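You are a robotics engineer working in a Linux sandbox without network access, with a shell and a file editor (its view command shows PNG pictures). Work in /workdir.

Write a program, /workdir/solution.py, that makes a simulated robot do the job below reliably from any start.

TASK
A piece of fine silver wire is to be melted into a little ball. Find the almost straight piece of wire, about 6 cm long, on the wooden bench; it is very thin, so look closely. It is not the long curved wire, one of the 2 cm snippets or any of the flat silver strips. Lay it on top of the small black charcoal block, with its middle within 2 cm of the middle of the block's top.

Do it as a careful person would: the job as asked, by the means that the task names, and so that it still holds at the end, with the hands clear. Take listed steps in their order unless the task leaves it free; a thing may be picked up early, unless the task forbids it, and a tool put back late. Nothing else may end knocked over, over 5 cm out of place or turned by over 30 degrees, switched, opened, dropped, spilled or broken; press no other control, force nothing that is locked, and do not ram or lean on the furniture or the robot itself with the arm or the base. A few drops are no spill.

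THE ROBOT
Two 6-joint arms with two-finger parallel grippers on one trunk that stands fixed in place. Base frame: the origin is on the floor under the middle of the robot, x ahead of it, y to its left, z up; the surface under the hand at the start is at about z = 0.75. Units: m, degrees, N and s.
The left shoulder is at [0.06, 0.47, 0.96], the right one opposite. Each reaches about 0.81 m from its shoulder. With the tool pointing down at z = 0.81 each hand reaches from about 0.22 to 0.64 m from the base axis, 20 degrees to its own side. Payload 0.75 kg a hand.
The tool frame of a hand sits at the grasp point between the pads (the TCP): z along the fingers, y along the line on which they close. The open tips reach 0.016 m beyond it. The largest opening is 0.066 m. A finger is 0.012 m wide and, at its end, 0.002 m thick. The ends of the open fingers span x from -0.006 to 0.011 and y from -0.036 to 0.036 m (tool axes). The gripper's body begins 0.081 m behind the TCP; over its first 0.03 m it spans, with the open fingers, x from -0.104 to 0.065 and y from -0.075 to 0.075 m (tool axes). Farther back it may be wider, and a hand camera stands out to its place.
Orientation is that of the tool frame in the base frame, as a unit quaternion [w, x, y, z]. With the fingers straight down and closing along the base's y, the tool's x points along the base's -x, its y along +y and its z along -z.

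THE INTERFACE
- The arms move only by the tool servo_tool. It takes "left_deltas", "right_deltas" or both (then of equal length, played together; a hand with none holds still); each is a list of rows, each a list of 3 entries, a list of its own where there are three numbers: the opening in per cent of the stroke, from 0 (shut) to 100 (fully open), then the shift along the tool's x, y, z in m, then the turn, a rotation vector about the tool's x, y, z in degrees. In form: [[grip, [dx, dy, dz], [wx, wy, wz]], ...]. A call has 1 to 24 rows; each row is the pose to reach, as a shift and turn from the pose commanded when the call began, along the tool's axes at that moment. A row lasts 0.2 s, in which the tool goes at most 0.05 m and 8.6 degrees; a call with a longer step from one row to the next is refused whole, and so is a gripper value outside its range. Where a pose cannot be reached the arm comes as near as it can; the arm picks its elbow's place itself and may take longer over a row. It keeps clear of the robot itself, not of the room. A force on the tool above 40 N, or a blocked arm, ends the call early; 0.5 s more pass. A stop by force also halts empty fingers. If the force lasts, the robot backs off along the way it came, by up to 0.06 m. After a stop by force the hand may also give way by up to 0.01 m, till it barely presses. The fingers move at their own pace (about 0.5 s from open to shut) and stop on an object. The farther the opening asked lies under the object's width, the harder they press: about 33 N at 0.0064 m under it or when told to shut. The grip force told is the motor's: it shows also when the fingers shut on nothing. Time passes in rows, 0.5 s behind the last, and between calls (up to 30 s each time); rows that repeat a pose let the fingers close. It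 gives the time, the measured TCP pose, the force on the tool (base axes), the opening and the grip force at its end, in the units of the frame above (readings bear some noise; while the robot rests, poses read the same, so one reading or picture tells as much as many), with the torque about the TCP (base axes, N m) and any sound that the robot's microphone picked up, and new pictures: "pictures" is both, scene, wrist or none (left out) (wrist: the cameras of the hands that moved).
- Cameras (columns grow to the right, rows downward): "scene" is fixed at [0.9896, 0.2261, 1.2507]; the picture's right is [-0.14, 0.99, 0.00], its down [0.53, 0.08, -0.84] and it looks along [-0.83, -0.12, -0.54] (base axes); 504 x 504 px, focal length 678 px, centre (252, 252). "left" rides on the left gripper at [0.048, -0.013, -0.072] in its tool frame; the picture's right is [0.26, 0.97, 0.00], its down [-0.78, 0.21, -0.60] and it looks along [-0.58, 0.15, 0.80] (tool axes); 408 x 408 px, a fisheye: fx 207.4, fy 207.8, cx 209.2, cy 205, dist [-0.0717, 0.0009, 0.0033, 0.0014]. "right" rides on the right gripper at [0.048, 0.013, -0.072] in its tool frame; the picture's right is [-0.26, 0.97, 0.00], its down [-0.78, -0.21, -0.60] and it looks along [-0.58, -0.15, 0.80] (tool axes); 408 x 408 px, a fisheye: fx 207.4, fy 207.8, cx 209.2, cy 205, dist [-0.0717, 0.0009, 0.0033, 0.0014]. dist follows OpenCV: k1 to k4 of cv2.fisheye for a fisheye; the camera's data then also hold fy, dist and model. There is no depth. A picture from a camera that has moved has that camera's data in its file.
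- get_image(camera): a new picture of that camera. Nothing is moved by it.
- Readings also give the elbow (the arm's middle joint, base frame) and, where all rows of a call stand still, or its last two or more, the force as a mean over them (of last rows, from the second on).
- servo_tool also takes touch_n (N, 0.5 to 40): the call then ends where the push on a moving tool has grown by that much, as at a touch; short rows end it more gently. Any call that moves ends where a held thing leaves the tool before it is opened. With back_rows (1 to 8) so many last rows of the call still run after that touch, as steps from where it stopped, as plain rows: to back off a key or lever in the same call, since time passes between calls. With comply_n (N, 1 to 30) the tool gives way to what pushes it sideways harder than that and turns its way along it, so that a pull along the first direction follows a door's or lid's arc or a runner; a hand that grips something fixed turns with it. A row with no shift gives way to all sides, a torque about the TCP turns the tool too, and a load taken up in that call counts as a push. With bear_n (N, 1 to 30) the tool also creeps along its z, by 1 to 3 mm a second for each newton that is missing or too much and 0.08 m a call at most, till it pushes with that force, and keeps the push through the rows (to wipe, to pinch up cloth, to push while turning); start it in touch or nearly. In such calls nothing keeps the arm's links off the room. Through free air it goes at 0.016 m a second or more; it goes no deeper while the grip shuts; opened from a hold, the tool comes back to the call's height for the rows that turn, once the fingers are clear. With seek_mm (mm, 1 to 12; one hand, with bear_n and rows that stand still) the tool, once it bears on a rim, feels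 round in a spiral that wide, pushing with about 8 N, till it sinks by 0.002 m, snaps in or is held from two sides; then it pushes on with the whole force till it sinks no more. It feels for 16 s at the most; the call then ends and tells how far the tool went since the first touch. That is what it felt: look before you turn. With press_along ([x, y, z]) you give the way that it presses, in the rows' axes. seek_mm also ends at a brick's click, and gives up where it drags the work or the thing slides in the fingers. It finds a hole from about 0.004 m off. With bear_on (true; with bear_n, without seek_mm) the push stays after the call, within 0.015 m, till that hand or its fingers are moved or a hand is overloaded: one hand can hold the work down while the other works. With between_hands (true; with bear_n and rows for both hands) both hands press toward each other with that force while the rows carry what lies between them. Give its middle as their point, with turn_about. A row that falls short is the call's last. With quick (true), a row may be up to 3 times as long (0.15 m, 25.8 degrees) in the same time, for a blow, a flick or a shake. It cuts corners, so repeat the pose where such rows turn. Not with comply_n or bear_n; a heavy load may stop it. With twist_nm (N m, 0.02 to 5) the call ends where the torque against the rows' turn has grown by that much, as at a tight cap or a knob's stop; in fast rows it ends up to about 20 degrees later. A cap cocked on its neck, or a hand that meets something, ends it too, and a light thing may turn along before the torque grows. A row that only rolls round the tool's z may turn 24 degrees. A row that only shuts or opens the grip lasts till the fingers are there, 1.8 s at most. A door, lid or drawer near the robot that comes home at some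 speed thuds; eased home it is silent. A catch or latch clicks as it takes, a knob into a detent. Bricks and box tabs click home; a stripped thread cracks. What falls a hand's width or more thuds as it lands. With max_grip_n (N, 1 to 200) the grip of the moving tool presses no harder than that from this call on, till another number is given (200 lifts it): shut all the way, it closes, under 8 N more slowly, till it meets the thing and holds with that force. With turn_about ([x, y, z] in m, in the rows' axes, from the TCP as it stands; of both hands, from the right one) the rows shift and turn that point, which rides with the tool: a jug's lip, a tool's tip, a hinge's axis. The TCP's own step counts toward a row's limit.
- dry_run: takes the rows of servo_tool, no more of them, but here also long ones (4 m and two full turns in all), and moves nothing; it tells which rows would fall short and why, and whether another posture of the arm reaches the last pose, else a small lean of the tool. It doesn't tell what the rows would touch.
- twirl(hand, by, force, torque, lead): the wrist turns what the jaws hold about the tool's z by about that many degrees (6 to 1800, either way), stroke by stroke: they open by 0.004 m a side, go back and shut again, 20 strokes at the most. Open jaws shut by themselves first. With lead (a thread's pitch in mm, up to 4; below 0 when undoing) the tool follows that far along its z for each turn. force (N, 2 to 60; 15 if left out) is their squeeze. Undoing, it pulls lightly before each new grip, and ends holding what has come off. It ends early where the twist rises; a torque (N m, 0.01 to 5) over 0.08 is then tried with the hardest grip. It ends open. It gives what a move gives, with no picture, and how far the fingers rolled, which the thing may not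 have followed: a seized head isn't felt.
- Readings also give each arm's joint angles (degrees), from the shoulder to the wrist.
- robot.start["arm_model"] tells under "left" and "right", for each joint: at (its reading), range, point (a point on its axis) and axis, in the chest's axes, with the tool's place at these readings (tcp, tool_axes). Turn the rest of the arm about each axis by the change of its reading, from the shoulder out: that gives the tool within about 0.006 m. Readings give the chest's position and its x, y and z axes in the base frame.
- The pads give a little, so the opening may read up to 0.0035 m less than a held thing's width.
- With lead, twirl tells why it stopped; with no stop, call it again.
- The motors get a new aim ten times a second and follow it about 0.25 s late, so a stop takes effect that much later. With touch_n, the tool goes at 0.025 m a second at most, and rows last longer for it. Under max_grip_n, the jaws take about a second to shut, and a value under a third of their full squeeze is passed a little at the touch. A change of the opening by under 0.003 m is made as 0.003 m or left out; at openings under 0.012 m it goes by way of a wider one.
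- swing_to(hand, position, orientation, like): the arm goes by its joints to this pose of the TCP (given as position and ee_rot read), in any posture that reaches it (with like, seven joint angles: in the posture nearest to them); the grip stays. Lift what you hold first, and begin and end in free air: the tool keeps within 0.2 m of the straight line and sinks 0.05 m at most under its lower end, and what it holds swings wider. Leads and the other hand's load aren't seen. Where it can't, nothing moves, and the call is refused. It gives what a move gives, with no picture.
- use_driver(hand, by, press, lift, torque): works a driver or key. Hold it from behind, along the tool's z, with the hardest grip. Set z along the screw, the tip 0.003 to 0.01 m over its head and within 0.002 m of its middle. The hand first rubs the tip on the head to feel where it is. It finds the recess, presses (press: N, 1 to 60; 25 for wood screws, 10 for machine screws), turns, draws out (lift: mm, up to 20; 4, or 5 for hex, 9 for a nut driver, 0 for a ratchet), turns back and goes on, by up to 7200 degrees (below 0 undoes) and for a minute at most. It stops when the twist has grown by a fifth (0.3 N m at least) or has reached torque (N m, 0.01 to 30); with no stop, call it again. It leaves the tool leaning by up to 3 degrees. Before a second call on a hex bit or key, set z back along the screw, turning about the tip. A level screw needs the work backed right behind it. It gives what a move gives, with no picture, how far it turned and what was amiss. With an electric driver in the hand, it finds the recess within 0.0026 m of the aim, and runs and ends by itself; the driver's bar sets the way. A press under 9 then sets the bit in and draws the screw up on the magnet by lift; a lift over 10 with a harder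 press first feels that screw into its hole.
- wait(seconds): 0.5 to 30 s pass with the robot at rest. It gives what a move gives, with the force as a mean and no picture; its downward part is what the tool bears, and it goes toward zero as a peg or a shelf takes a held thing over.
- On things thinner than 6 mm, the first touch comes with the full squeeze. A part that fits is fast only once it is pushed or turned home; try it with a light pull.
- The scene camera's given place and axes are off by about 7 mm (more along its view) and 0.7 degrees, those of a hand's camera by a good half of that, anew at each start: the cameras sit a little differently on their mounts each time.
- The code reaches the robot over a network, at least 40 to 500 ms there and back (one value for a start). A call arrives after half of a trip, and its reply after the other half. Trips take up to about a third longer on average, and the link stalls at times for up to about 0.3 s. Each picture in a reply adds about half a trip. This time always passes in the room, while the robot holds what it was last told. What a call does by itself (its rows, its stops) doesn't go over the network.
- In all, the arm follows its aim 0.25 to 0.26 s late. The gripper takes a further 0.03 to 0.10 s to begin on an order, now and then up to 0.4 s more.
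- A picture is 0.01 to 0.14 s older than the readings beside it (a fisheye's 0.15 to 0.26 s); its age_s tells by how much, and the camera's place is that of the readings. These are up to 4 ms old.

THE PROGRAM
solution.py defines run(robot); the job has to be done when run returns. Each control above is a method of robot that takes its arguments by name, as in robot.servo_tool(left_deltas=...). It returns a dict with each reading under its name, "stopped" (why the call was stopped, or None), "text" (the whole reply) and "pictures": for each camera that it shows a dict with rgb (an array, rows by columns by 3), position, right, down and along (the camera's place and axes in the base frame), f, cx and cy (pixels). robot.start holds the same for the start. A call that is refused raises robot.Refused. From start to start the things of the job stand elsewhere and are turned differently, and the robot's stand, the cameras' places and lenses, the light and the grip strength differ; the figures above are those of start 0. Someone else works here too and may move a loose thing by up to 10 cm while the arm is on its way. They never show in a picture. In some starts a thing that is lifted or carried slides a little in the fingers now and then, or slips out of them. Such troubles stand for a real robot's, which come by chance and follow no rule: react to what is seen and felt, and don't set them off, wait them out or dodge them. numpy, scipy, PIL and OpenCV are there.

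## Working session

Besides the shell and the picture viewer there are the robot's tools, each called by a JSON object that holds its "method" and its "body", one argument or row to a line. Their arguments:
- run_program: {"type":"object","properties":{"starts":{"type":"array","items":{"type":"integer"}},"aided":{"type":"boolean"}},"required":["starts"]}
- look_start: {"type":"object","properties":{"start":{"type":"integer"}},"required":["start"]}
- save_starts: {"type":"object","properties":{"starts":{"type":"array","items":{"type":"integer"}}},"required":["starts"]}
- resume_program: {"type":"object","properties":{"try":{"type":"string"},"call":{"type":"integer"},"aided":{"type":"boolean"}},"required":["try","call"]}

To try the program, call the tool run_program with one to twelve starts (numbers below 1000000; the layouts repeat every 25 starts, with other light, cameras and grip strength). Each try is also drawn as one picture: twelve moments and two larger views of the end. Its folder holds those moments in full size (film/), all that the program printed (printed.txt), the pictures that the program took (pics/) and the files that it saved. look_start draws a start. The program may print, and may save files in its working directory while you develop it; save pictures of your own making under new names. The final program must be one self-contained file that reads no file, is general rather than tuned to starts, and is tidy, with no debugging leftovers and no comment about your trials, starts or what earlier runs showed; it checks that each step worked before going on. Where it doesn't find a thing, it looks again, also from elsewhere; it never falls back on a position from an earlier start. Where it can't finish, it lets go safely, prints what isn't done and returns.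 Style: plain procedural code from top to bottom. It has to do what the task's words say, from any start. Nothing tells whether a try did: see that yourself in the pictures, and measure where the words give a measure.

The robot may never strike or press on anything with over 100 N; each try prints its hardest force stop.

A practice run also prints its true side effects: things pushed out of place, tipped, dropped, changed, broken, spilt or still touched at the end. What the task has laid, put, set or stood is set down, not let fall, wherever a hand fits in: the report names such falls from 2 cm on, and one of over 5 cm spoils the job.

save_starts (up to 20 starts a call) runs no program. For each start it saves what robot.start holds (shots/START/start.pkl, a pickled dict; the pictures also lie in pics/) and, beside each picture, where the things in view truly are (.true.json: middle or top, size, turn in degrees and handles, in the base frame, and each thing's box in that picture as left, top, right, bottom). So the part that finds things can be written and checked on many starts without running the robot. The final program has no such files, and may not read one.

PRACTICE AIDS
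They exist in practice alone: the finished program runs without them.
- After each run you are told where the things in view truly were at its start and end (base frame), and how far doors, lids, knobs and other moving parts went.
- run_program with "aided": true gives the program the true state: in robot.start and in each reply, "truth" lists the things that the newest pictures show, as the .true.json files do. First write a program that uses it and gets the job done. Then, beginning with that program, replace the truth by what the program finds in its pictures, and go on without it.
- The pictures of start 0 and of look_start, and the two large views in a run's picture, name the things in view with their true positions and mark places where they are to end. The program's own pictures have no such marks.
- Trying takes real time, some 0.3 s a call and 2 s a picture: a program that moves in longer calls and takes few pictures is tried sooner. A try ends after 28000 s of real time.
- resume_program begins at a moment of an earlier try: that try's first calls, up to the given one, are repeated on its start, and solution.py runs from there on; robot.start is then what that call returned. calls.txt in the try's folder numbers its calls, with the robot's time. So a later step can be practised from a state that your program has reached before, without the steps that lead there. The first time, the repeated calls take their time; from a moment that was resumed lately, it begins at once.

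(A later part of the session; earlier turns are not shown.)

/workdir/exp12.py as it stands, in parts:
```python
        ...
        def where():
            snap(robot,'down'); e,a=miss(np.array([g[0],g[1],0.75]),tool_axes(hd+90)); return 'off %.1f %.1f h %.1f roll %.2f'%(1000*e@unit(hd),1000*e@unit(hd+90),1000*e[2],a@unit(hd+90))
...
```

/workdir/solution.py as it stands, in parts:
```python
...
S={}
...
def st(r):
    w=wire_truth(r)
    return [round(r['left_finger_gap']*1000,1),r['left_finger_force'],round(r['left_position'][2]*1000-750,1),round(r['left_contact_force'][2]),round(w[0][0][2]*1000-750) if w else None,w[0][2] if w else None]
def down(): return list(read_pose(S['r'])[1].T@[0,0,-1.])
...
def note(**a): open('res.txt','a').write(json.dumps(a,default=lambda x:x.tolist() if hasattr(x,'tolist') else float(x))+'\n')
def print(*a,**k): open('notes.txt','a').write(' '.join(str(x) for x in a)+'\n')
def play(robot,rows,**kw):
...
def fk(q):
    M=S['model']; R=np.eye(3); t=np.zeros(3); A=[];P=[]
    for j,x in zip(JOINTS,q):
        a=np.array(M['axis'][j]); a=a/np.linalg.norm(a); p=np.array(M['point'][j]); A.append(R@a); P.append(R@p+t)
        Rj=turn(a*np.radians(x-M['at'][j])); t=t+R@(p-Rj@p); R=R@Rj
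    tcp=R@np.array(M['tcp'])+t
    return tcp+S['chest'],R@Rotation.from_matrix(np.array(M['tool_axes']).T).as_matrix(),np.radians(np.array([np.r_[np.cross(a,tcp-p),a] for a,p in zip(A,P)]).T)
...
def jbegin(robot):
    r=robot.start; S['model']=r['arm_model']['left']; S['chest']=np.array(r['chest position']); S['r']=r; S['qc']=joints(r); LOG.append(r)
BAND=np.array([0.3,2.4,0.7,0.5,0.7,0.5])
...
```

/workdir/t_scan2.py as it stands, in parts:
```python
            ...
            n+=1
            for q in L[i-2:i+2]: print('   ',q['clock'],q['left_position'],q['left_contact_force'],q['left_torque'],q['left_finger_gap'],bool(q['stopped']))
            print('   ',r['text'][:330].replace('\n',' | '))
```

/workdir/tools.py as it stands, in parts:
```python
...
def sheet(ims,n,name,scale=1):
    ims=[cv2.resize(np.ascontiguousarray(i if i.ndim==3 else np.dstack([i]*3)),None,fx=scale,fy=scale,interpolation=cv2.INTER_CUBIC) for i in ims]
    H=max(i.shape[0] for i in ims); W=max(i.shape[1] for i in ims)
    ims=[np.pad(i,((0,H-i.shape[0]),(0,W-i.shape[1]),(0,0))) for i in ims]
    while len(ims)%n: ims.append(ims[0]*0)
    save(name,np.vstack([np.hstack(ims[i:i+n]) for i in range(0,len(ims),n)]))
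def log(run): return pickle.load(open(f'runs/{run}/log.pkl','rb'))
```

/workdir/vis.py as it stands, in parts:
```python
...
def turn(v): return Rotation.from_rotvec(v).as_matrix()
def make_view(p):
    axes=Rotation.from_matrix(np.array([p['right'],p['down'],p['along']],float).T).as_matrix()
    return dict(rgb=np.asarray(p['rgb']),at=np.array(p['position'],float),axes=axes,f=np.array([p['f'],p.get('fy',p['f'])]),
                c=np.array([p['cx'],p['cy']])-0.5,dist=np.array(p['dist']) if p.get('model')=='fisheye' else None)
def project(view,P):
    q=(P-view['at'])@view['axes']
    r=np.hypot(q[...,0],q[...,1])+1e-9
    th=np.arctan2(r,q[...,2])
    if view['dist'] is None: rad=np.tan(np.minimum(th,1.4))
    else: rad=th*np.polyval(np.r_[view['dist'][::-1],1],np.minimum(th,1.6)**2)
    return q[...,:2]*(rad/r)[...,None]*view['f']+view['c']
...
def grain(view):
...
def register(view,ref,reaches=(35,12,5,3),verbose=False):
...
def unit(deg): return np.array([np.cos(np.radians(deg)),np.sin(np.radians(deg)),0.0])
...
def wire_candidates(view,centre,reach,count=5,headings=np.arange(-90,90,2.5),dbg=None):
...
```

{"method": "run_program", "body": {
  "starts": [3,28],
  "aided": true
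}}

```text
start 3: the program ran to its end; ended at 179 s after 73 calls; force stops 0; side effects: none; picture: runs/036_start3/film.png
truly, at the start (base frame, m): short silver wire middle [0.345, -0.005, 0.75], turned -90.0 degrees; charcoal block middle [0.613, 0.098, 0.76], turned 179.0 degrees; silver bezel strip middle [0.328, 0.204, 0.751], turned -90.0 degrees; long silver offcut middle [0.38, 0.231, 0.75], turned -90.0 degrees; first silver bezel strip bend middle [0.336, 0.186, 0.75], turned to 0.0 degrees (shut 0.0, open 80.0); short silver offcut middle [0.394, 0.228, 0.75], turned -90.0 degrees; second silver bezel strip bend middle [0.345, 0.17, 0.75], turned to 0.0 degrees (shut 0.0, open 80.0); brass tweezers middle [0.44, 0.221, 0.755], turned 46.0 degrees; third silver bezel strip bend middle [0.352, 0.154, 0.751], turned to 0.0 degrees (shut 0.0, open 80.0); brass tweezers arm middle [0.439, 0.227, 0.755], turned to -0.0 degrees (shut 0.0, open 4.0); fourth silver bezel strip bend middle [0.358, 0.141, 0.752], turned to 0.0 degrees (shut 0.0, open 80.0); soldering pick middle [0.434, 0.177, 0.754], turned 43.0 degrees; silver star plate middle [0.464, 0.143, 0.75], turned -90.0 degrees; silver star plate middle [0.487, 0.176, 0.75], turned -90.0 degrees; torch igniter button middle [0.585, -0.075, 0.897], slid to -0.0 (shut 0.0, open 0.005); torch gas knob middle [0.585, -0.1, 0.875], turned to 0.0 degrees (shut 0.0, open 120.0)
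truly, at the end (base frame, m): short silver wire middle [0.349, -0.037, 0.75], turned -91.0 degrees; charcoal block middle [0.613, 0.098, 0.76], turned 179.0 degrees; silver star plate middle [0.47, 0.115, 0.75], turned -90.0 degrees; second silver bezel strip bend middle [0.345, 0.17, 0.75], turned to 0.0 degrees (shut 0.0, open 80.0); narrow silver ring middle [0.515, -0.18, 0.756], turned -90.0 degrees; soldering pick middle [0.434, 0.177, 0.754], turned 43.0 degrees; silver star plate middle [0.464, 0.143, 0.75], turned -90.0 degrees; butane blowtorch middle [0.585, -0.059, 0.821], turned -90.0 degrees; first silver bezel strip bend middle [0.336, 0.186, 0.75], turned to 0.0 degrees (shut 0.0, open 80.0); blackened silver ring middle [0.51, -0.212, 0.757], turned -90.0 degrees; torch gas knob middle [0.585, -0.1, 0.875], turned to 0.0 degrees (shut 0.0, open 120.0); torch igniter button middle [0.585, -0.075, 0.897], slid to -0.0 (shut 0.0, open 0.005); wide silver ring middle [0.56, -0.18, 0.76], turned -90.0 degrees; steel bench block middle [0.35, -0.3, 0.76], turned -86.0 degrees; silver star plate middle [0.487, 0.176, 0.75], turned -90.0 degrees; brass tweezers middle [0.44, 0.221, 0.755], turned 46.0 degrees
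truly, parts that move: first silver bezel strip bend turns from 0 (shut) to 80 (open) degrees: 0 at the start, 0 to 0 on the way, 0 at the end; second silver bezel strip bend turns from 0 (shut) to 80 (open) degrees: 0 at the start, 0 to 0 on the way, 0 at the end; third silver bezel strip bend turns from 0 (shut) to 80 (open) degrees: 0 at the start, 0 to 0 on the way, 0 at the end; brass tweezers arm turns from 0 (shut) to 4 (open) degrees: -0 at the start, -0 to -0 on the way, -0 at the end; fourth silver bezel strip bend turns from 0 (shut) to 80 (open) degrees: 0 at the start, 0 to 0 on the way, 0 at the end; torch igniter button slides from 0 (shut) to 5 (open) mm: -0 at the start, -0 to -0 on the way, -0 at the end; torch gas knob turns from 0 (shut) to 120 (open) degrees: 0 at the start, 0 to 0 on the way, 0 at the end; third hand jaw turns from 0 (shut) to 10 (open) degrees: -0 at the start, -0 to -0 on the way, -0 at the end

start 28: the program ran to its end; ended at 154 s after 67 calls; force stops 1, the hardest at 40 N; side effects: none; picture: runs/036_start28/film.png
truly, at the start (base frame, m): short silver wire middle [0.345, -0.005, 0.75], turned -90.0 degrees; charcoal block middle [0.613, 0.098, 0.76], turned 179.0 degrees; torch gas knob middle [0.585, -0.1, 0.875], turned to 0.0 degrees (shut 0.0, open 120.0); torch igniter button middle [0.585, -0.075, 0.897], slid to -0.0 (shut 0.0, open 0.005); narrow silver ring middle [0.515, -0.18, 0.756], turned -90.0 degrees; blackened silver ring middle [0.51, -0.212, 0.757], turned -90.0 degrees; steel bench block middle [0.35, -0.3, 0.76], turned -86.0 degrees; butane blowtorch middle [0.585, -0.059, 0.821], turned -90.0 degrees; soldering pick middle [0.434, 0.177, 0.754], turned 43.0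 degrees; wide silver ring middle [0.56, -0.18, 0.76], turned -90.0 degrees; second silver bezel strip bend middle [0.345, 0.17, 0.75], turned to 0.0 degrees (shut 0.0, open 80.0); third silver bezel strip bend middle [0.352, 0.154, 0.751], turned to 0.0 degrees (shut 0.0, open 80.0); first silver bezel strip bend middle [0.336, 0.186, 0.75], turned to 0.0 degrees (shut 0.0, open 80.0); fourth silver bezel strip bend middle [0.358, 0.141, 0.752], turned to 0.0 degrees (shut 0.0, open 80.0); brass tweezers middle [0.44, 0.221, 0.755], turned 46.0 degrees; silver bezel strip middle [0.328, 0.204, 0.751], turned -90.0 degrees
truly, at the end (base frame, m): short silver wire middle [0.32, -0.014, 0.75], turned -36.0 degrees; charcoal block middle [0.613, 0.098, 0.76], turned 179.0 degrees; third long silver wire bend middle [0.394, 0.0, 0.75], turned to -0.0 degrees (shut 0.0, open 80.0); second long silver wire bend middle [0.415, 0.029, 0.75], turned to -0.0 degrees (shut 0.0, open 80.0); fourth silver bezel strip bend middle [0.358, 0.141, 0.752], turned to 0.0 degrees (shut 0.0, open 80.0); thin silver offcut middle [0.447, 0.086, 0.75], turned -90.0 degrees; third silver bezel strip bend middle [0.352, 0.154, 0.751], turned to 0.0 degrees (shut 0.0, open 80.0); second silver bezel strip bend middle [0.345, 0.17, 0.75], turned to 0.0 degrees (shut 0.0, open 80.0); silver star plate middle [0.47, 0.115, 0.75], turned -90.0 degrees; first silver bezel strip bend middle [0.336, 0.186, 0.75], turned to 0.0 degrees (shut 0.0, open 80.0); soldering pick middle [0.434, 0.177, 0.754], turned 43.0 degrees; silver star plate middle [0.464, 0.143, 0.75], turned -90.0 degrees; silver bezel strip middle [0.328, 0.204, 0.751], turned -90.0 degrees; narrow silver ring middle [0.515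, -0.18, 0.756], turned -90.0 degrees; brass tweezers middle [0.44, 0.221, 0.755], turned 46.0 degrees; silver star plate middle [0.487, 0.176, 0.75], turned -90.0 degrees
truly, parts that move: torch gas knob turns from 0 (shut) to 120 (open) degrees: 0 at the start, 0 to 0 on the way, 0 at the end; torch igniter button slides from 0 (shut) to 5 (open) mm: -0 at the start, -0 to -0 on the way, -0 at the end; second silver bezel strip bend turns from 0 (shut) to 80 (open) degrees: 0 at the start, 0 to 0 on the way, 0 at the end; third silver bezel strip bend turns from 0 (shut) to 80 (open) degrees: 0 at the start, 0 to 0 on the way, 0 at the end; first silver bezel strip bend turns from 0 (shut) to 80 (open) degrees: 0 at the start, 0 to 0 on the way, 0 at the end; fourth silver bezel strip bend turns from 0 (shut) to 80 (open) degrees: 0 at the start, 0 to 0 on the way, 0 at the end; brass tweezers arm turns from 0 (shut) to 4 (open) degrees: -0 at the start, -0 to -0 on the way, -0 at the end; third hand jaw turns from 0 (shut) to 10 (open) degrees: -0 at the start, -0 to -0 on the way, -0 at the end
```

```bash
cd /workdir; for s in 3 28; do echo == $s; grep -v '^settle' runs/036_start$s/notes.txt; done
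cat > tmp/g2.py <<'E'
import sys; sys.path.insert(0,'.')
from tools import log
exec(open('solution.py').read().replace('def print','def _print'))
for run in sys.argv[1:]:
    L=log(run); S['model']=L[0]['arm_model']['left']; S['chest']=np.array(L[0]['chest position'])
    D=[];T=[]
    for r in L:
        if 'qc' in r:
            J=np.degrees(fk(r['q'])[2]); D.append(r['qc']-r['q']); T.append(-J.T@np.r_[r['left_contact_force'],r['left_torque']])
    D=np.array(D);T=np.array(T)
    for j in range(6):
        k,b=np.polyfit(D[:,j],T[:,j],1); print(j,'K %.2f b %.2f res %.2f range %.1f %.1f'%(k,b,np.std(T[:,j]-k*D[:,j]-b),D[:,j].min(),D[:,j].max()))
E
python3 tmp/g2.py 036_start3 036_start28
```

```text
== 3
look survey 352 390 shift [ 2.4 -1.6 -4.6] twist [-0.7  0.6  1.2] tip [0.4248 0.0535 0.9354]
G 0 N 10 u -18 lean 0 land [0.0, 25.7, 16.9, 19, 0, 2] [-1.5, -0.8, 1.1, 0.1, 0.9, 0.5]
  cmd 32,-23 tip 30,-16 rot 0.6 1.1 0.2 slip [1, 0] 0.0 t 5 z 0.8 F [-6, 24, 26]
  cmd -52,-6 tip -56,-6 rot 0.2 0.6 0.0 slip [0, 0] 0.0 t 2 z 1.0 F [10, -19, 8]
  cmd 53,-1 tip 53,1 rot 0.3 0.6 -0.1 slip [1, 0] -1.0 t 0 z 0.8 F [-11, 24, 19]
  cmd 1,-27 tip -0,-24 rot 0.5 0.4 -0.1 slip [4, 11] 25.0 t 120 z 0.8 F [13, -13, 9]
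  lift [ 0.  0. -1.] (-65.0, 118)
G 0 N 10 u 18 lean 0 land [0.0, 25.9, 16.6, 18, 1, 174] [-1.9, 0.8, 0.6, -0.1, 0.3, 0.4]
  cmd 2,-28 tip -0,-3 rot -0.9 0.3 -1.1 slip [-1, -8] -43.0 t 67 z 0.7 F [-1, -22, 20]
  lift [-12.   4.  -4.] (-58.0, 180)
G 0 N 10 u -18 lean 15 land [0.0, 25.9, 15.9, 22, 0, 179] [-0.8, -1.0, 0.8, 0.2, 0.2, -0.1]
  cmd 5,-21 tip 1,-15 rot -1.0 0.6 -0.2 slip [4, 11] -31.0 t 59 z 0.8 F [-16, 17, 22]
  lift [ 1.  0. -3.] (-101.0, 0)
G 0 N 10 u 0 lean 15 land [0.0, 25.6, 15.8, 24, 0, 5] [1.1, -0.5, 0.8, 0.3, 0.1, 0.5]
  cmd 2,14 tip 0,3 rot -1.1 0.3 -0.1 slip [0, 0] 4.0 t 21 z 1.1 F [-18, 16, 20]
  cmd -53,1 tip -54,-3 rot -0.5 0.1 0.2 slip [-7, -1] 1.0 t 2 z 1.0 F [5, -15, 6]
  cmd 51,13 tip 49,11 rot -0.7 0.2 0.3 slip [-6, -1] 0.0 t 3 z 1.0 F [-11, 19, 17]
  cmd 6,-23 tip -0,-11 rot 0.4 0.6 0.7 slip [-18, -4] 54.0 t 180 z 0.7 F [14, -2, 12]
  cmd -2,32 tip -1,4 rot -1.9 0.3 -1.5 slip [-15, -1] 54.0 t 180 z 0.9 F [-24, 8, 23]
  cmd -21,-6 tip -22,-6 rot -0.3 0.3 0.4 slip [-32, 13] 54.0 t 180 z 0.8 F [14, -21, 6]
  cmd -0,9 tip 0,0 rot -1.0 0.2 0.1 slip [-32, 13] 54.0 t 180 z 0.7 F [-18, 12, 21]
  lift [0. 0. 0.] (-46.0, 180)
G 25 N 10 u 0 lean 0 land [16.0, 0.1, 16.8, 20, 1, 175] [-2.6, 0.8, 1.1, -0.4, 0.6, 0.3]
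  cmd 3,8 tip 3,15 rot 0.2 0.3 -0.7 slip [0, 2] -1.0 t 180 z 1.2 F [-12, 29, 6]
  cmd -56,-3 tip -51,-3 rot 0.1 0.3 -0.3 slip [-1, 3] 0.0 t 176 z 1.3 F [10, -22, 9]
  cmd 46,-4 tip 46,-6 rot 0.4 -0.0 -0.2 slip [0, 2] 0.0 t 178 z 1.1 F [-12, 25, 17]
  cmd 2,27 tip 3,26 rot 0.5 -0.0 0.1 slip [-1, 3] 2.0 t 179 z 0.9 F [16, -21, 10]
  cmd -5,-44 tip -3,-31 rot -0.9 0.1 -1.0 slip [5, 9] -35.0 t 60 z 0.9 F [-19, 13, 18]
  lift [0. 1. 0.] (-80.0, 63)
== 28
look survey 407 437 shift [-6.5  1.8  1.8] twist [-0.9  0.4  0.4] tip [0.4161 0.0492 0.9359]
G 0 N 10 u -18 lean 0 land [0.0, 20.7, 16.6, 19, 0, 2] [-3.2, 0.2, 1.1, 0.4, 1.0, -0.4]
  cmd 35,-23 tip 32,-17 rot 0.2 0.4 -0.1 slip [0, 0] 0.0 t 5 z 1.2 F [-9, 26, 20]
  cmd -52,-8 tip -56,-7 rot 0.0 0.6 -0.2 slip [-1, 0] 0.0 t 2 z 1.3 F [10, -19, 8]
  cmd 54,1 tip 53,2 rot 0.1 0.4 -0.2 slip [0, 0] 0.0 t 1 z 1.2 F [-11, 22, 16]
  cmd 1,-27 tip 0,-26 rot 0.3 0.2 -0.2 slip [4, 13] 25.0 t 119 z 1.2 F [9, -9, 6]
  lift [ 0.  0. -1.] (-65.0, 117)
G 0 N 10 u 18 lean 0 land [0.0, 21.3, 16.6, 22, 1, 174] [-5.6, 1.1, -1.2, 0.1, 1.3, 0.5]
  cmd 4,-34 tip 5,-17 rot -1.8 0.4 -0.7 slip [2, -6] -36.0 t 61 z -1.7 F [0, -22, 22]
  lift [ 1.  0. -2.] (-100.0, 0)
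G 0 N 10 u -18 lean 15 land [0.0, 21.7, 15.7, 19, 1, 5] [-0.8, -0.0, 0.6, 0.1, 0.2, -0.2]
  cmd -4,6 tip -5,7 rot -0.5 -0.2 0.5 slip [0, 0] 1.0 t 0 z 1.0 F [5, -20, 7]
  cmd -52,-12 tip -52,-13 rot -0.3 -0.2 0.3 slip [-17, 21] 67.0 t 0 z 0.5 F [12, -21, 6]
  lift [0. 0. 0.] (-33.0, 0)
G 0 N 10 u 0 lean 15 land [0.0, 21.1, 16.4, 21, 0, 5] [-0.7, 1.5, 1.6, -0.3, -0.3, -0.1]
STOPPED stopped in row 9 (left hand): the force on the tool passed its limit a
  cmd 5,-39 tip 5,-10 rot 1.3 -0.1 0.3 slip [5, -25] 2.0 t 0 z 2.5 F [5, -8, -1]
  lift [0. 0. 0.] (-31.0, 0)
G 25 N 10 u 0 lean 0 land [16.2, 0.2, 16.9, 21, 0, 3] [-0.1, 1.6, 1.8, -0.0, 0.2, 0.1]
  cmd 2,-55 tip 5,-49 rot 0.5 -0.0 -0.0 slip [1, -1] 31.0 t 120 z 1.7 F [-10, 27, 19]
  cmd -32,41 tip -33,46 rot 0.6 0.0 -0.5 slip [-1, -2] 7.0 t 60 z 1.6 F [11, -22, 8]
  cmd 28,-47 tip 27,-45 rot 0.6 0.4 -0.2 slip [0, -2] 29.0 t 118 z 1.4 F [-14, 26, 20]
  cmd -21,-15 tip -17,-11 rot 0.6 -0.3 -0.0 slip [0, -1] 29.0 t 118 z 1.9 F [12, -10, 9]
  cmd 35,19 tip 22,13 rot -0.4 1.2 -1.1 slip [0, -3] 5.0 t 63 z 1.6 F [-20, 15, 19]
  cmd -26,12 tip -23,16 rot 0.2 -0.2 -0.4 slip [-1, -3] 7.0 t 64 z 1.7 F [16, -22, 8]
  cmd 6,2 tip 0,-0 rot -0.2 0.3 -0.5 slip [0, -3] 9.0 t 70 z 1.6 F [-15, 15, 20]
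  lift [ 1.  2. -2.] (-36.0, 0)
0 K 1.80 b 1.15 res 1.20 range -4.3 1.3
1 K 1.33 b 0.55 res 4.31 range -2.6 6.1
2 K 0.33 b 1.83 res 5.19 range -7.0 1.7
3 K 0.98 b -0.55 res 0.39 range -1.1 1.6
4 K 0.12 b -0.18 res 3.85 range -1.7 3.6
5 K -0.00 b -0.01 res 0.04 range -2.4 0.4
0 K 2.48 b -0.07 res 0.49 range -2.3 1.3
1 K 2.19 b 2.12 res 3.64 range -3.1 3.2
2 K 4.79 b 0.16 res 3.83 range -1.5 2.2
3 K 0.97 b -0.24 res 0.34 range -1.5 1.1
4 K -0.87 b 0.04 res 3.29 range -1.5 0.7
5 K 0.03 b 0.00 res 0.04 range -0.6 0.7
```

```bash
cd /workdir; cat > tmp/g3.py <<'E'
import sys; sys.path.insert(0,'.')
from tools import *
L=log('036_start3'); print({k:np.round(v,3).tolist() for k,v in L[0]['arm_model']['left'].items()})
ims=[L[0]['pictures'][k]['rgb'] for k in ('left','right')]+[r['pictures'][k]['rgb'] for r in L[1:] for k in r.get('pictures',{})][:4]
sheet(ims,3,'tmp/a.png',1.2)
E
python3 tmp/g3.py
```

```text
Traceback (most recent call last):
  File "/workdir/tmp/g3.py", line 3, in <module>
    L=log('036_start3'); print({k:np.round(v,3).tolist() for k,v in L[0]['arm_model']['left'].items()})
                                  ~~~~~~~~^^^^^
numpy._core._exceptions._UFuncOutputCastingError: Cannot cast ufunc 'multiply' output from dtype('float64') to dtype('bool') with casting rule 'same_kind'
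```

View /workdir/tmp/a.png

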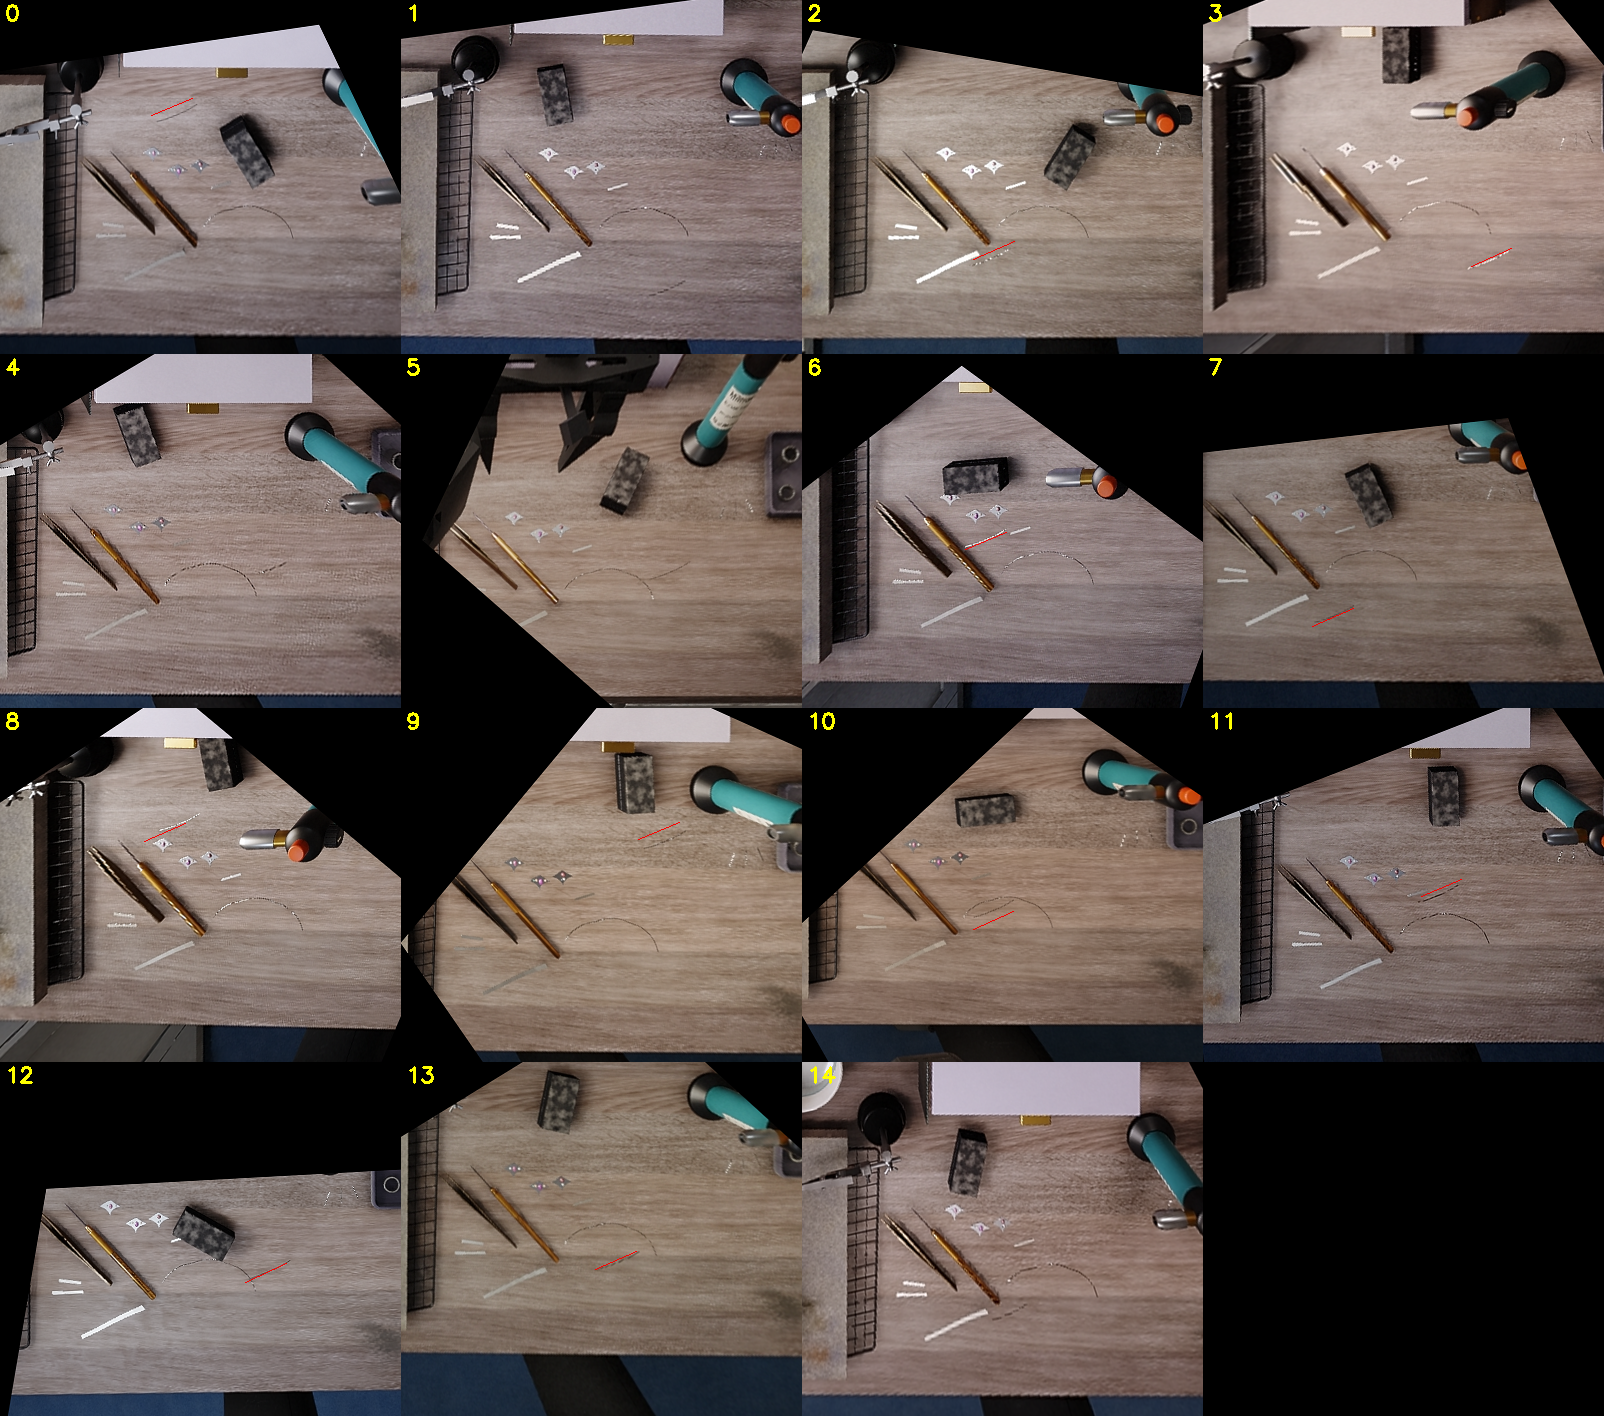

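```bash
cd /workdir; sed -i "s/print({k:np.round.*/print(L[0]['arm_model']['left'])/" tmp/g3.py; python3 tmp/g3.py
```

```text
{'at': [39.44, 5.06, 0.0, 101.62, 0.0, 73.94, 39.35], 'range': [[-175.0, 175.0], [-104.0, 70.0], [0.0, 0.0], [2.0, 178.0], [-175.0, 175.0], [-105.0, 126.0], [-175.0, 175.0]], 'point': [[0.06, 0.47, -0.048], [0.06, 0.47, 0.0], [0.06, 0.47, 0.0], [0.1263, 0.4155, 0.2936], [0.2742, 0.2938, 0.2362], [0.3482, 0.233, 0.2074], [0.3473, 0.2337, 0.1027]], 'axis': [[0.0, 0.0, -1.0], [0.6352, 0.7723, 0.0], [0.0, 0.0, 0.0], [0.6352, 0.7723, 0.0], [-0.7398, 0.6085, 0.2871], [0.6352, 0.7723, -0.0001], [0.0084, -0.0068, 0.9999]], 'slides': [False, False, False, False, False, False, False], 'tcp': [0.3466, 0.2343, 0.0077], 'tool_axes': [[-1.0, 0.0007, 0.0076], [0.0008, 1.0, 0.0068], [-0.0076, 0.0068, -0.9999]]}
```

View /workdir/tmp/a.png

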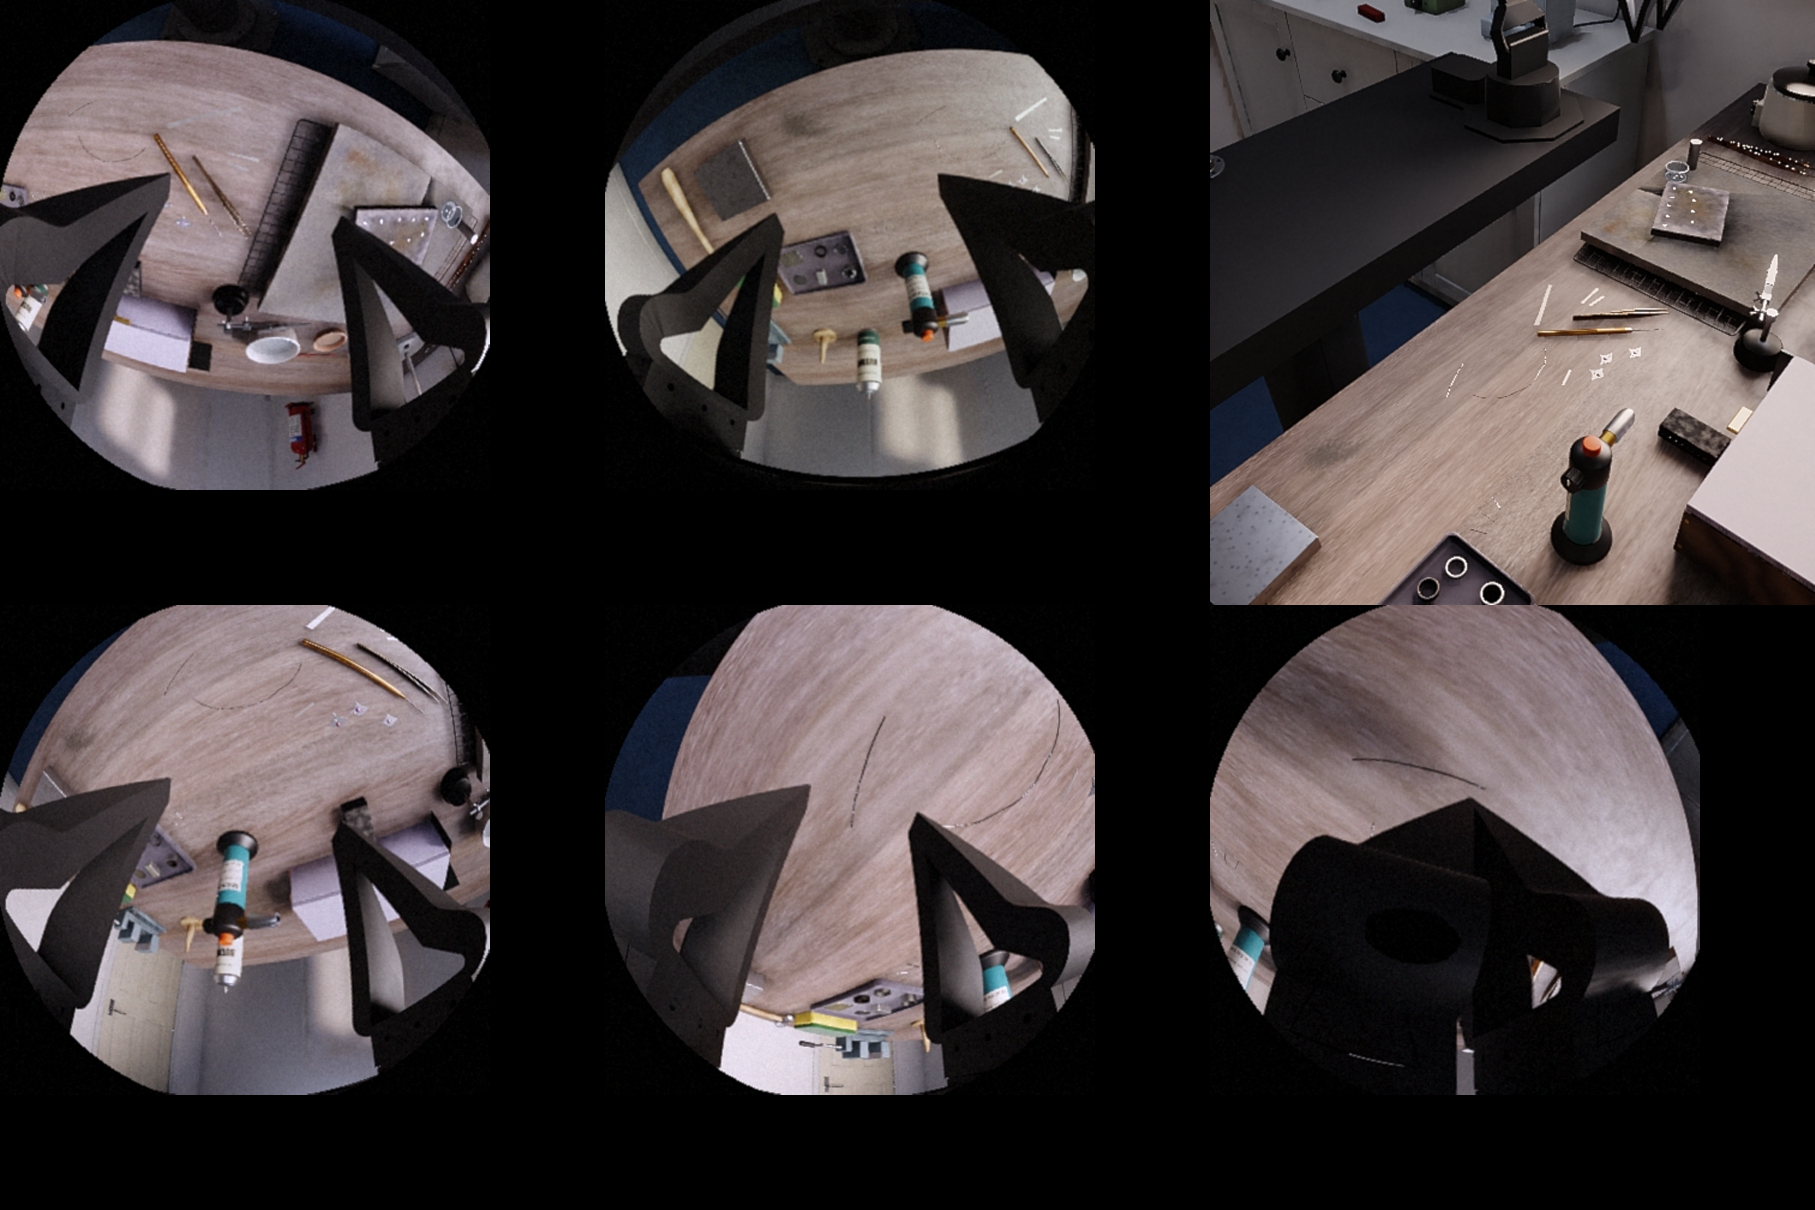

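```bash
mkdir -p /workdir/src; cd /workdir; cat > src/arm.py <<'E'


# ---------------------------------------------------------------- the left arm

JOINTS = [0, 1, 3, 4, 5, 6]
DEAD_BAND = np.array([0.3, 2.4, 0.7, 0.5, 0.7, 0.5])
SHOULDER = np.eye(6)[1]
arm = {}


def read_pose(reply, hand='left'):
    w, x, y, z = reply[hand + '_ee_rot']
    return np.array(reply[hand + '_position'], float), Rotation.from_quat([x, y, z, w]).as_matrix()


def tool_axes(heading, lean=0.0, toward=None):
    """Fingers down, closing across the heading; a lean points them toward the heading or another bearing."""
    tilt = turn(-np.radians(lean) * unit((heading if toward is None else toward) + 90))
    return tilt @ turn([0, 0, np.radians(heading)]) @ np.diag([-1.0, 1.0, -1.0])


def forward(angles):
    """Tool position, tool axes and Jacobian (per degree) at these joint angles."""
    model = arm['model']
    axes, origin, links = np.eye(3), np.zeros(3), []
    for joint, angle in zip(JOINTS, angles):
        axis = np.array(model['axis'][joint]) / np.linalg.norm(model['axis'][joint])
        point = np.array(model['point'][joint])
        links.append((axes @ axis, axes @ point + origin))
        bend = turn(axis * np.radians(angle - model['at'][joint]))
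        origin = origin + axes @ (point - bend @ point)
        axes = axes @ bend
    tcp = axes @ np.array(model['tcp']) + origin
    jacobian = np.radians([np.r_[np.cross(axis, tcp - point), axis] for axis, point in links]).T
    return tcp + arm['chest'], axes @ Rotation.from_matrix(np.array(model['tool_axes']).T).as_matrix(), jacobian


def inverse(position, axes, angles):
    angles = np.array(angles, float)
    for _ in range(25):
        at, turned, jacobian = forward(angles)
        step = np.linalg.solve(jacobian, np.r_[position - at, rotation(axes @ turned.T)])
        angles += step * min(1, 20 / (np.abs(step).max() + 1e-9))
        if np.abs(step).max() < 1e-4:
            break
    return angles


def joints():
    return inverse(*read_pose(arm['reply']), np.array(arm['reply']['left_joint angles'])[JOINTS])


def command_joints():
    return inverse(*arm['command'], joints())


def tip_pose():
    """Where the middle of the fingertips truly is, and the tool's true axes."""
    position, axes = read_pose(arm['reply'])
    return position + axes @ arm['tip'] + arm['shift'], arm['twist'] @ axes


def joints_for(tip, axes):
    axes = arm['twist'].T @ axes
    position = np.array(tip) - arm['shift'] - axes @ arm['tip']
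    wrist = position - 0.2 * axes[:, 2] - shoulder_place()
    waist = -bearing(wrist)
    roll = (waist + bearing(-axes[:, 0]) + 180) % 360 - 180
    return inverse(position, axes, [waist, -30, 100, 0, 80, roll])


def shoulder_place():
    return arm['chest'] + arm['model']['point'][1]


def play(robot, poses, **options):
    """Sends (grip, position, axes) rows, and keeps track of the pose that is commanded."""
    for first in range(0, len(poses), 24):
        position, axes = arm['command']
        part = poses[first:first + 24]
        rows = [[grip, list(axes.T @ (at - position)), list(np.degrees(rotation(axes.T @ turned)))]
                for grip, at, turned in part]
        arm['reply'] = robot.servo_tool(left_deltas=rows, **options)
        arm['command'], arm['grip'] = part[-1][1:], part[-1][0]
        if arm['reply']['stopped']:
            arm['command'] = read_pose(arm['reply'])
            return False
    return True


def move_joints(robot, angles, grip, step=0.03, hold=1, **options):
    start = command_joints()
    position, axes = arm['command']
    at, turned, _ = forward(angles)
    count = int(np.ceil(max(np.linalg.norm(at - position) / step, np.linalg.norm(rotation(turned @ axes.T)) / 0.11, 1)))
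    poses = [(grip,) + forward(start + (angles - start) * min(1, (i + 1) / count))[:2] for i in range(count + hold)]
    return play(robot, poses, **options)


def go(robot, tip, axes, grip, **options):
    """One move of the fingertips, with each joint's sag and friction allowed for."""
    goal, before = joints_for(tip, axes), joints()
    way = np.sign(goal - before)
    moving = np.abs(goal - before) > [0.06, 0.12, 0.12, 0.18, 0.18, 0.36]
    angles = np.where(moving, goal + arm['sag'] + way * DEAD_BAND / 2, command_joints())
    free = move_joints(robot, angles, grip, **options)
    if free:
        arm['sag'] += np.where(moving, np.clip(0.75 * (goal - joints()), -1.5, 1.5), 0)
    return free


def settle(robot, tip, axes, grip, within=0.0015, **options):
    """Repeats the move till the fingertips are there."""
    for _ in range(6):
        if not go(robot, tip, axes, grip, **options):
            return False
        at, turned = tip_pose()
        if np.abs((at - tip) * [1, 1, 0.6]).max() < within and np.abs(rotation(turned @ axes.T)).max() < 8 * within:
            return True
    return np.linalg.norm(at - tip) < 3 * within


def pressing(force):
    return dict(bear_n=force, press_along=list(arm['command'][1].T @ [0, 0, -1.0]))


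def touch_down(robot, force):
    for _ in range(5):
        height = tip_pose()[0][2]
        if not play(robot, [(arm['grip'],) + arm['command']] * 5, **pressing(force)):
            return False
        if height - tip_pose()[0][2] < 0.0004 and arm['reply']['left_contact_force'][2] > 4:
            return True
    return False


def drag_lead(way):
    """How far the command must run ahead of fingertips that slide this way: shift and turn."""
    outward = unit(bearing(tip_pose()[0] - shoulder_place()))
    sideways = np.cross([0, 0, 1], outward)
    inward = (1 - np.clip(way @ outward / 0.3, -1, 1)) / 2
    return np.r_[-0.008 * inward * outward + 0.009 * (way @ sideways) * sideways,
                 np.radians(1.3 * inward * sideways + 0.55 * (way @ sideways) * outward)]


def slide_command(robot, change, count, **options):
    position, axes = arm['command']
    tip = position + axes @ arm['tip']
    poses = []
    for share in np.r_[np.arange(1, count + 1) / count, 1]:
        turned = turn(change[3:] * share) @ axes
        poses.append((arm['grip'], tip + change[:3] * share - turned @ arm['tip'], turned))
    return play(robot, poses, **options)


def drag(robot, path, force):
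    """Slides the pressing fingertips through the (tip, axes) poses of the path, then takes the pull off them."""
    lead, last = np.zeros(6), tip_pose()
    for tip, axes in path:
        at, turned = tip_pose()
        ahead = np.r_[(tip - last[0]) * [1, 1, 0], rotation(axes @ last[1].T)]
        behind = np.r_[(last[0] - at) * [1, 1, 0], rotation(last[1] @ turned.T)]
        way = ahead[:3] + behind[:3]
        wanted = drag_lead(way / max(np.linalg.norm(way), 0.003))
        change = ahead + 0.6 * behind + wanted - lead
        count = int(np.ceil(max(np.linalg.norm(change[:3]) / 0.003, np.linalg.norm(change[3:]) / 0.04, 1)))
        if not slide_command(robot, change, count, **pressing(force)):
            return False
        lead, last = wanted, (tip, axes)
        trace(tip, axes)
    return True


def slack():
    """How the command differs from the measured pose: shift of the fingertips over the bench, and turn."""
    (position, axes), (at, turned) = arm['command'], read_pose(arm['reply'])
    return np.r_[(position + axes @ arm['tip'] - at - turned @ arm['tip']) * [1, 1, 0], rotation(axes @ turned.T)]


def lift_off(robot, rest):
    """Takes the pull off the fingertips, then raises them by the shoulder alone, so that nothing is dragged."""
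    slide_command(robot, rest - slack(), 2, **pressing(3))
    arm['command'] = np.r_[arm['command'][0][:2], read_pose(arm['reply'])[0][2]], arm['command'][1]
    free = move_joints(robot, command_joints() - 4 * SHOULDER, arm['grip'], step=0.008)
    angles = command_joints()
    lag = joints()[1] + arm['sag'][1] - DEAD_BAND[1] / 2 - angles[1]
    arm['command'] = arm['command'][0] + [0, 0, lag * forward(angles)[2][2, 1]], arm['command'][1]
    return free
E
cat > src/dev.py <<'E'

import pickle, json
LOG=[]
def rotation(m): return Rotation.from_matrix(m).as_rotvec()
def bearing(v): return np.degrees(np.arctan2(v[1],v[0]))
def print(*a,**k): open('notes.txt','a').write(' '.join(str(x) for x in a)+'\n')
def truth_of(name):
    for r in LOG[::-1]:
        for t in r.get('truth',[]):
            if t['name']==name: return t
def wire_state():
    t=truth_of('short silver wire'); return np.array(t['centre'],float),t['yaw'],t['tilt']
class Spy:
    def __init__(s,robot): s.r=robot; s.start=robot.start; s.Refused=robot.Refused; LOG.append(robot.start)
    def __getattr__(s,n):
        def f(**k):
            r=getattr(s.r,n)(**k); LOG.append(r)
            if r.get('stopped'): print('STOPPED',r['stopped'][:70])
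            return r
        return f
def run(robot):
    try: trial(Spy(robot))
    finally: pickle.dump(LOG,open('log.pkl','wb'))
def mm(v): return np.round(np.array(v)*1000).astype(int).tolist()
TR=[]
def trace(tip,axes):
    at,R=tip_pose(); e=np.degrees(rotation(R@axes.T)); TR.append('%d,%d/%.1f/t%d'%(*mm((at-tip)[:2]),e@axes[:,0],wire_state()[2]))
def find_tips(r):
    v=make_view(r['pictures']['left']); p,R=read_pose(r)
    v['at']=R.T@(v['at']-p); v['axes']=R.T@v['axes']
    lum=v['rgb'].astype('f4').mean(2); out=[]
    for k,a1,a2 in ((-1,171,93),(1,116,30.5)):
        c=project(v,np.array([0.009,k*0.033,0.015]))
        U,V=np.meshgrid(np.arange(-22,22.1,.5)+c[0],np.arange(-22,22.1,.5)+c[1])
        g=lambda o: cv2.remap(lum,(U+o[0]).astype('f4'),(V+o[1]).astype('f4'),cv2.INTER_LINEAR)
        es=[]
        for a,sgn in ((a1,1),(a2,-1)):
            d=unit(a)[:2]; n=unit(a+90*sgn)[:2]
            es.append(np.maximum(sum(g(d*t+n)-g(d*t-n) for t in range(2,14))/12,0))
        s=np.sqrt(es[0]*es[1]); i=np.unravel_index(s.argmax(),s.shape); out.append((s[i],np.array([U[i],V[i]])))
    f=least_squares(lambda x:np.concatenate([project(v,x+[0,k*0.033,0])-b[1] for k,b in zip((-1,1),out)]),[0.009,0,0.015],x_scale=.001)
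    return f.x,np.abs(f.fun).max(),min(o[0] for o in out)
def look(robot,first=False):
    r=robot.get_image(camera='left'); v=make_view(r['pictures']['left']); p,R=read_pose(arm['reply'])
    if first: arm['tip']=find_tips(dict(arm['reply'],pictures=r['pictures']))[0]-[0.005,0,0]
    tip=p+R@arm['tip']; at=v['at']; axes=v['axes']
    v['at']=tip+arm['shift']+arm['twist']@(at-tip); v['axes']=arm['twist']@axes
    w=register(v,arm['ref'],(35,12,5,3) if first else (14,5,3))
    if w is None: print('no registration'); return v
    arm['twist']=w['axes']@axes.T; arm['shift']=w['at']+arm['twist']@(tip-at)-tip
    r['view']=dict(at=w['at'],axes=w['axes'])
    return w
def start_up(robot):
    r=robot.start
    arm.update(model=r['arm_model']['left'],chest=np.array(r['chest position']),reply=r,command=read_pose(r),sag=np.array([0,-0.9,0,0,-0.2,0.]),tip=np.array([0.004,0,0.015]),shift=np.zeros(3),twist=np.eye(3))
    p,R=read_pose(r,'right'); d=R.T@(np.array([0.3,-0.38,1.05])-p); n=int(np.linalg.norm(d)/0.045)+1
    robot.servo_tool(right_deltas=[[100,list(d*(i+1)/n),[0,0,0]] for i in range(n)])
    go(robot,[0.3,0.45,1.03],tool_axes(0),100,pictures='scene')
    arm['scene']=make_view(arm['reply']['pictures']['scene']); arm['ref']=grain(arm['scene'])
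    go(robot,[0.42,0.05,0.93],tool_axes(-45,10),100,hold=3); look(robot,True)
    return np.random.default_rng(int(arm['scene']['rgb'].sum())+SEED)
E
cat > exp28.py <<'E'
def trial(robot):
    rng=start_up(robot); c,yaw,_=wire_state(); at=c; hd=yaw+23.5; first=True; pred=None
    home=np.array([0.315,c[1]-0.07,0.75]) if not FAR else np.array([0.33,c[1]-0.05,0.75])
    for k in range(COUNT):
        lean=0 if not FAR else rng.choice([12,20,28]); G=GAP if not FAR else 0
        R=tool_axes(hd+90,lean,hd)
        if first: go(robot,at+[0,0,0.06],R,G)
        go(robot,at+[0,0,0.022],R,G); v=look(robot)
        w=wire_candidates(v,at,0.06,1,hd+np.arange(-40,41,2.))[0]
        w=dict(wire_candidates(v,w['at'],0.045,1,w['heading']+np.arange(-3,3.1,1.))[0]); first=False
        if pred is not None: print('    wire-pred %s dyaw %.0f score %.2f t%d'%(mm([(w['at']-at)@unit(hd),(w['at']-at)@unit(hd+90)]),w['heading']-hd,w['score'],wire_state()[2]))
        if w['score']<0.25 or wire_state()[0][2]<0.7: print('lost'); return
        at,hd,s=w['at'],w['heading'],w['side']; R=tool_axes(hd+90,lean,hd)
        g=at+s*unit(hd+90)*WIRE_BOW*(0.3 if not FAR else 0)
        ok=settle(robot,g+[0,0,0.005],R,G,step=0.006); td=touch_down(robot,6); rest=slack(); t0,R0=tip_pose()
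        L=rng.uniform(0.025,0.045)
        if FAR:
            off=rng.choice([0,30,60,90]); opts=[hd+off,hd-off,hd+180+off,hd+180-off]; a=min(opts,key=lambda a:np.linalg.norm(at+L*unit(a)-home)); dh=0
        else:
            a=min(rng.uniform(-180,180,3),key=lambda a:np.linalg.norm(at+L*unit(a)-home)); dh=rng.choice([0,20,35])*(1 if hd<-50+rng.uniform(-20,20) else -1)
        n=int(np.ceil(L/0.012)); TR.clear()
        d=drag(robot,[(t0+unit(a)*L*i/n,turn([0,0,np.radians(dh*i/n)])@R) for i in range(1,n+1)],FORCE)
        t1,R1=tip_pose(); c1=wire_state()[0]; lift_off(robot,rest); c2=wire_state()[0]
        D=turn([0,0,rotation(R1@R0.T)[2]]); at=t1+D@(at-t0); at[2]=0.75
        print('hd %.0f lean %d land %s %s L %.0f off-axis %.0f turn %d:'%(hd,lean,mm([(t0-g)@unit(hd),(t0-g)@unit(hd+90),t0[2]-0.75]),'' if ok and td and d else (ok,td,d),L*1000,(a-hd+180)%360-180,dh),' '.join(TR),'lift',mm((c2-c1)[:2]),'up %.0f'%(tip_pose()[0][2]*1000-750))
        hd+=np.degrees(rotation(D)[2]); pred=True
E
cat > cases.py <<'E'
SEED=0; FAR=False; COUNT=14; GAP=40; FORCE=6
E
cat vis.py src/arm.py src/dev.py cases.py exp28.py > solution.py
python3 - <<'E'
exec(open('solution.py').read().replace('def print','def _print'))
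from tools import log
r=log('036_start3')[0]
arm.update(model=r['arm_model']['left'],chest=np.array(r['chest position']),reply=r,command=read_pose(r),sag=np.array([0,-0.9,0,0,-0.2,0.]),tip=np.array([0.004,0,0.015]),shift=np.zeros(3),twist=np.eye(3))
print(joints())
for t,R in [([0.3,0.45,1.03],tool_axes(0)),([0.35,0.1,0.75],tool_axes(24)),([0.35,0.1,0.75],tool_axes(90)),([0.35,0.1,0.75],tool_axes(-120)),([0.6,0.1,0.77],tool_axes(-30,30)),([0.25,0.1,0.75],tool_axes(0,20))]: print(np.round(joints_for(t,R),1))
E
```

```text
[ 3.94621498e+01  4.97808223e+00  1.01705736e+02 -2.38822239e-02
  7.38362438e+01  3.93072586e+01]
[  4.7 -21.5 114.6  -0.   87.    4.6]
[51.4 39.7 89.2  0.1 51.2 75.4]
[ 51.6  39.   90.4   0.   50.5 141.5]
[ 52.4  39.8  89.   -0.1  51.3 -67.6]
[35.2 54.7 60.4 -4.5 35.2  8.2]
[ 72.   30.4 111.3 -33.   36.6  98.4]
```

```bash
cd /workdir; sed -i 's/\[waist, -30, 100, 0, 80, roll\]/[waist, 30, 95, 0, 55, roll]/' src/arm.py; cat vis.py src/arm.py src/dev.py cases.py exp28.py > solution.py
```

```text
(no output)
```

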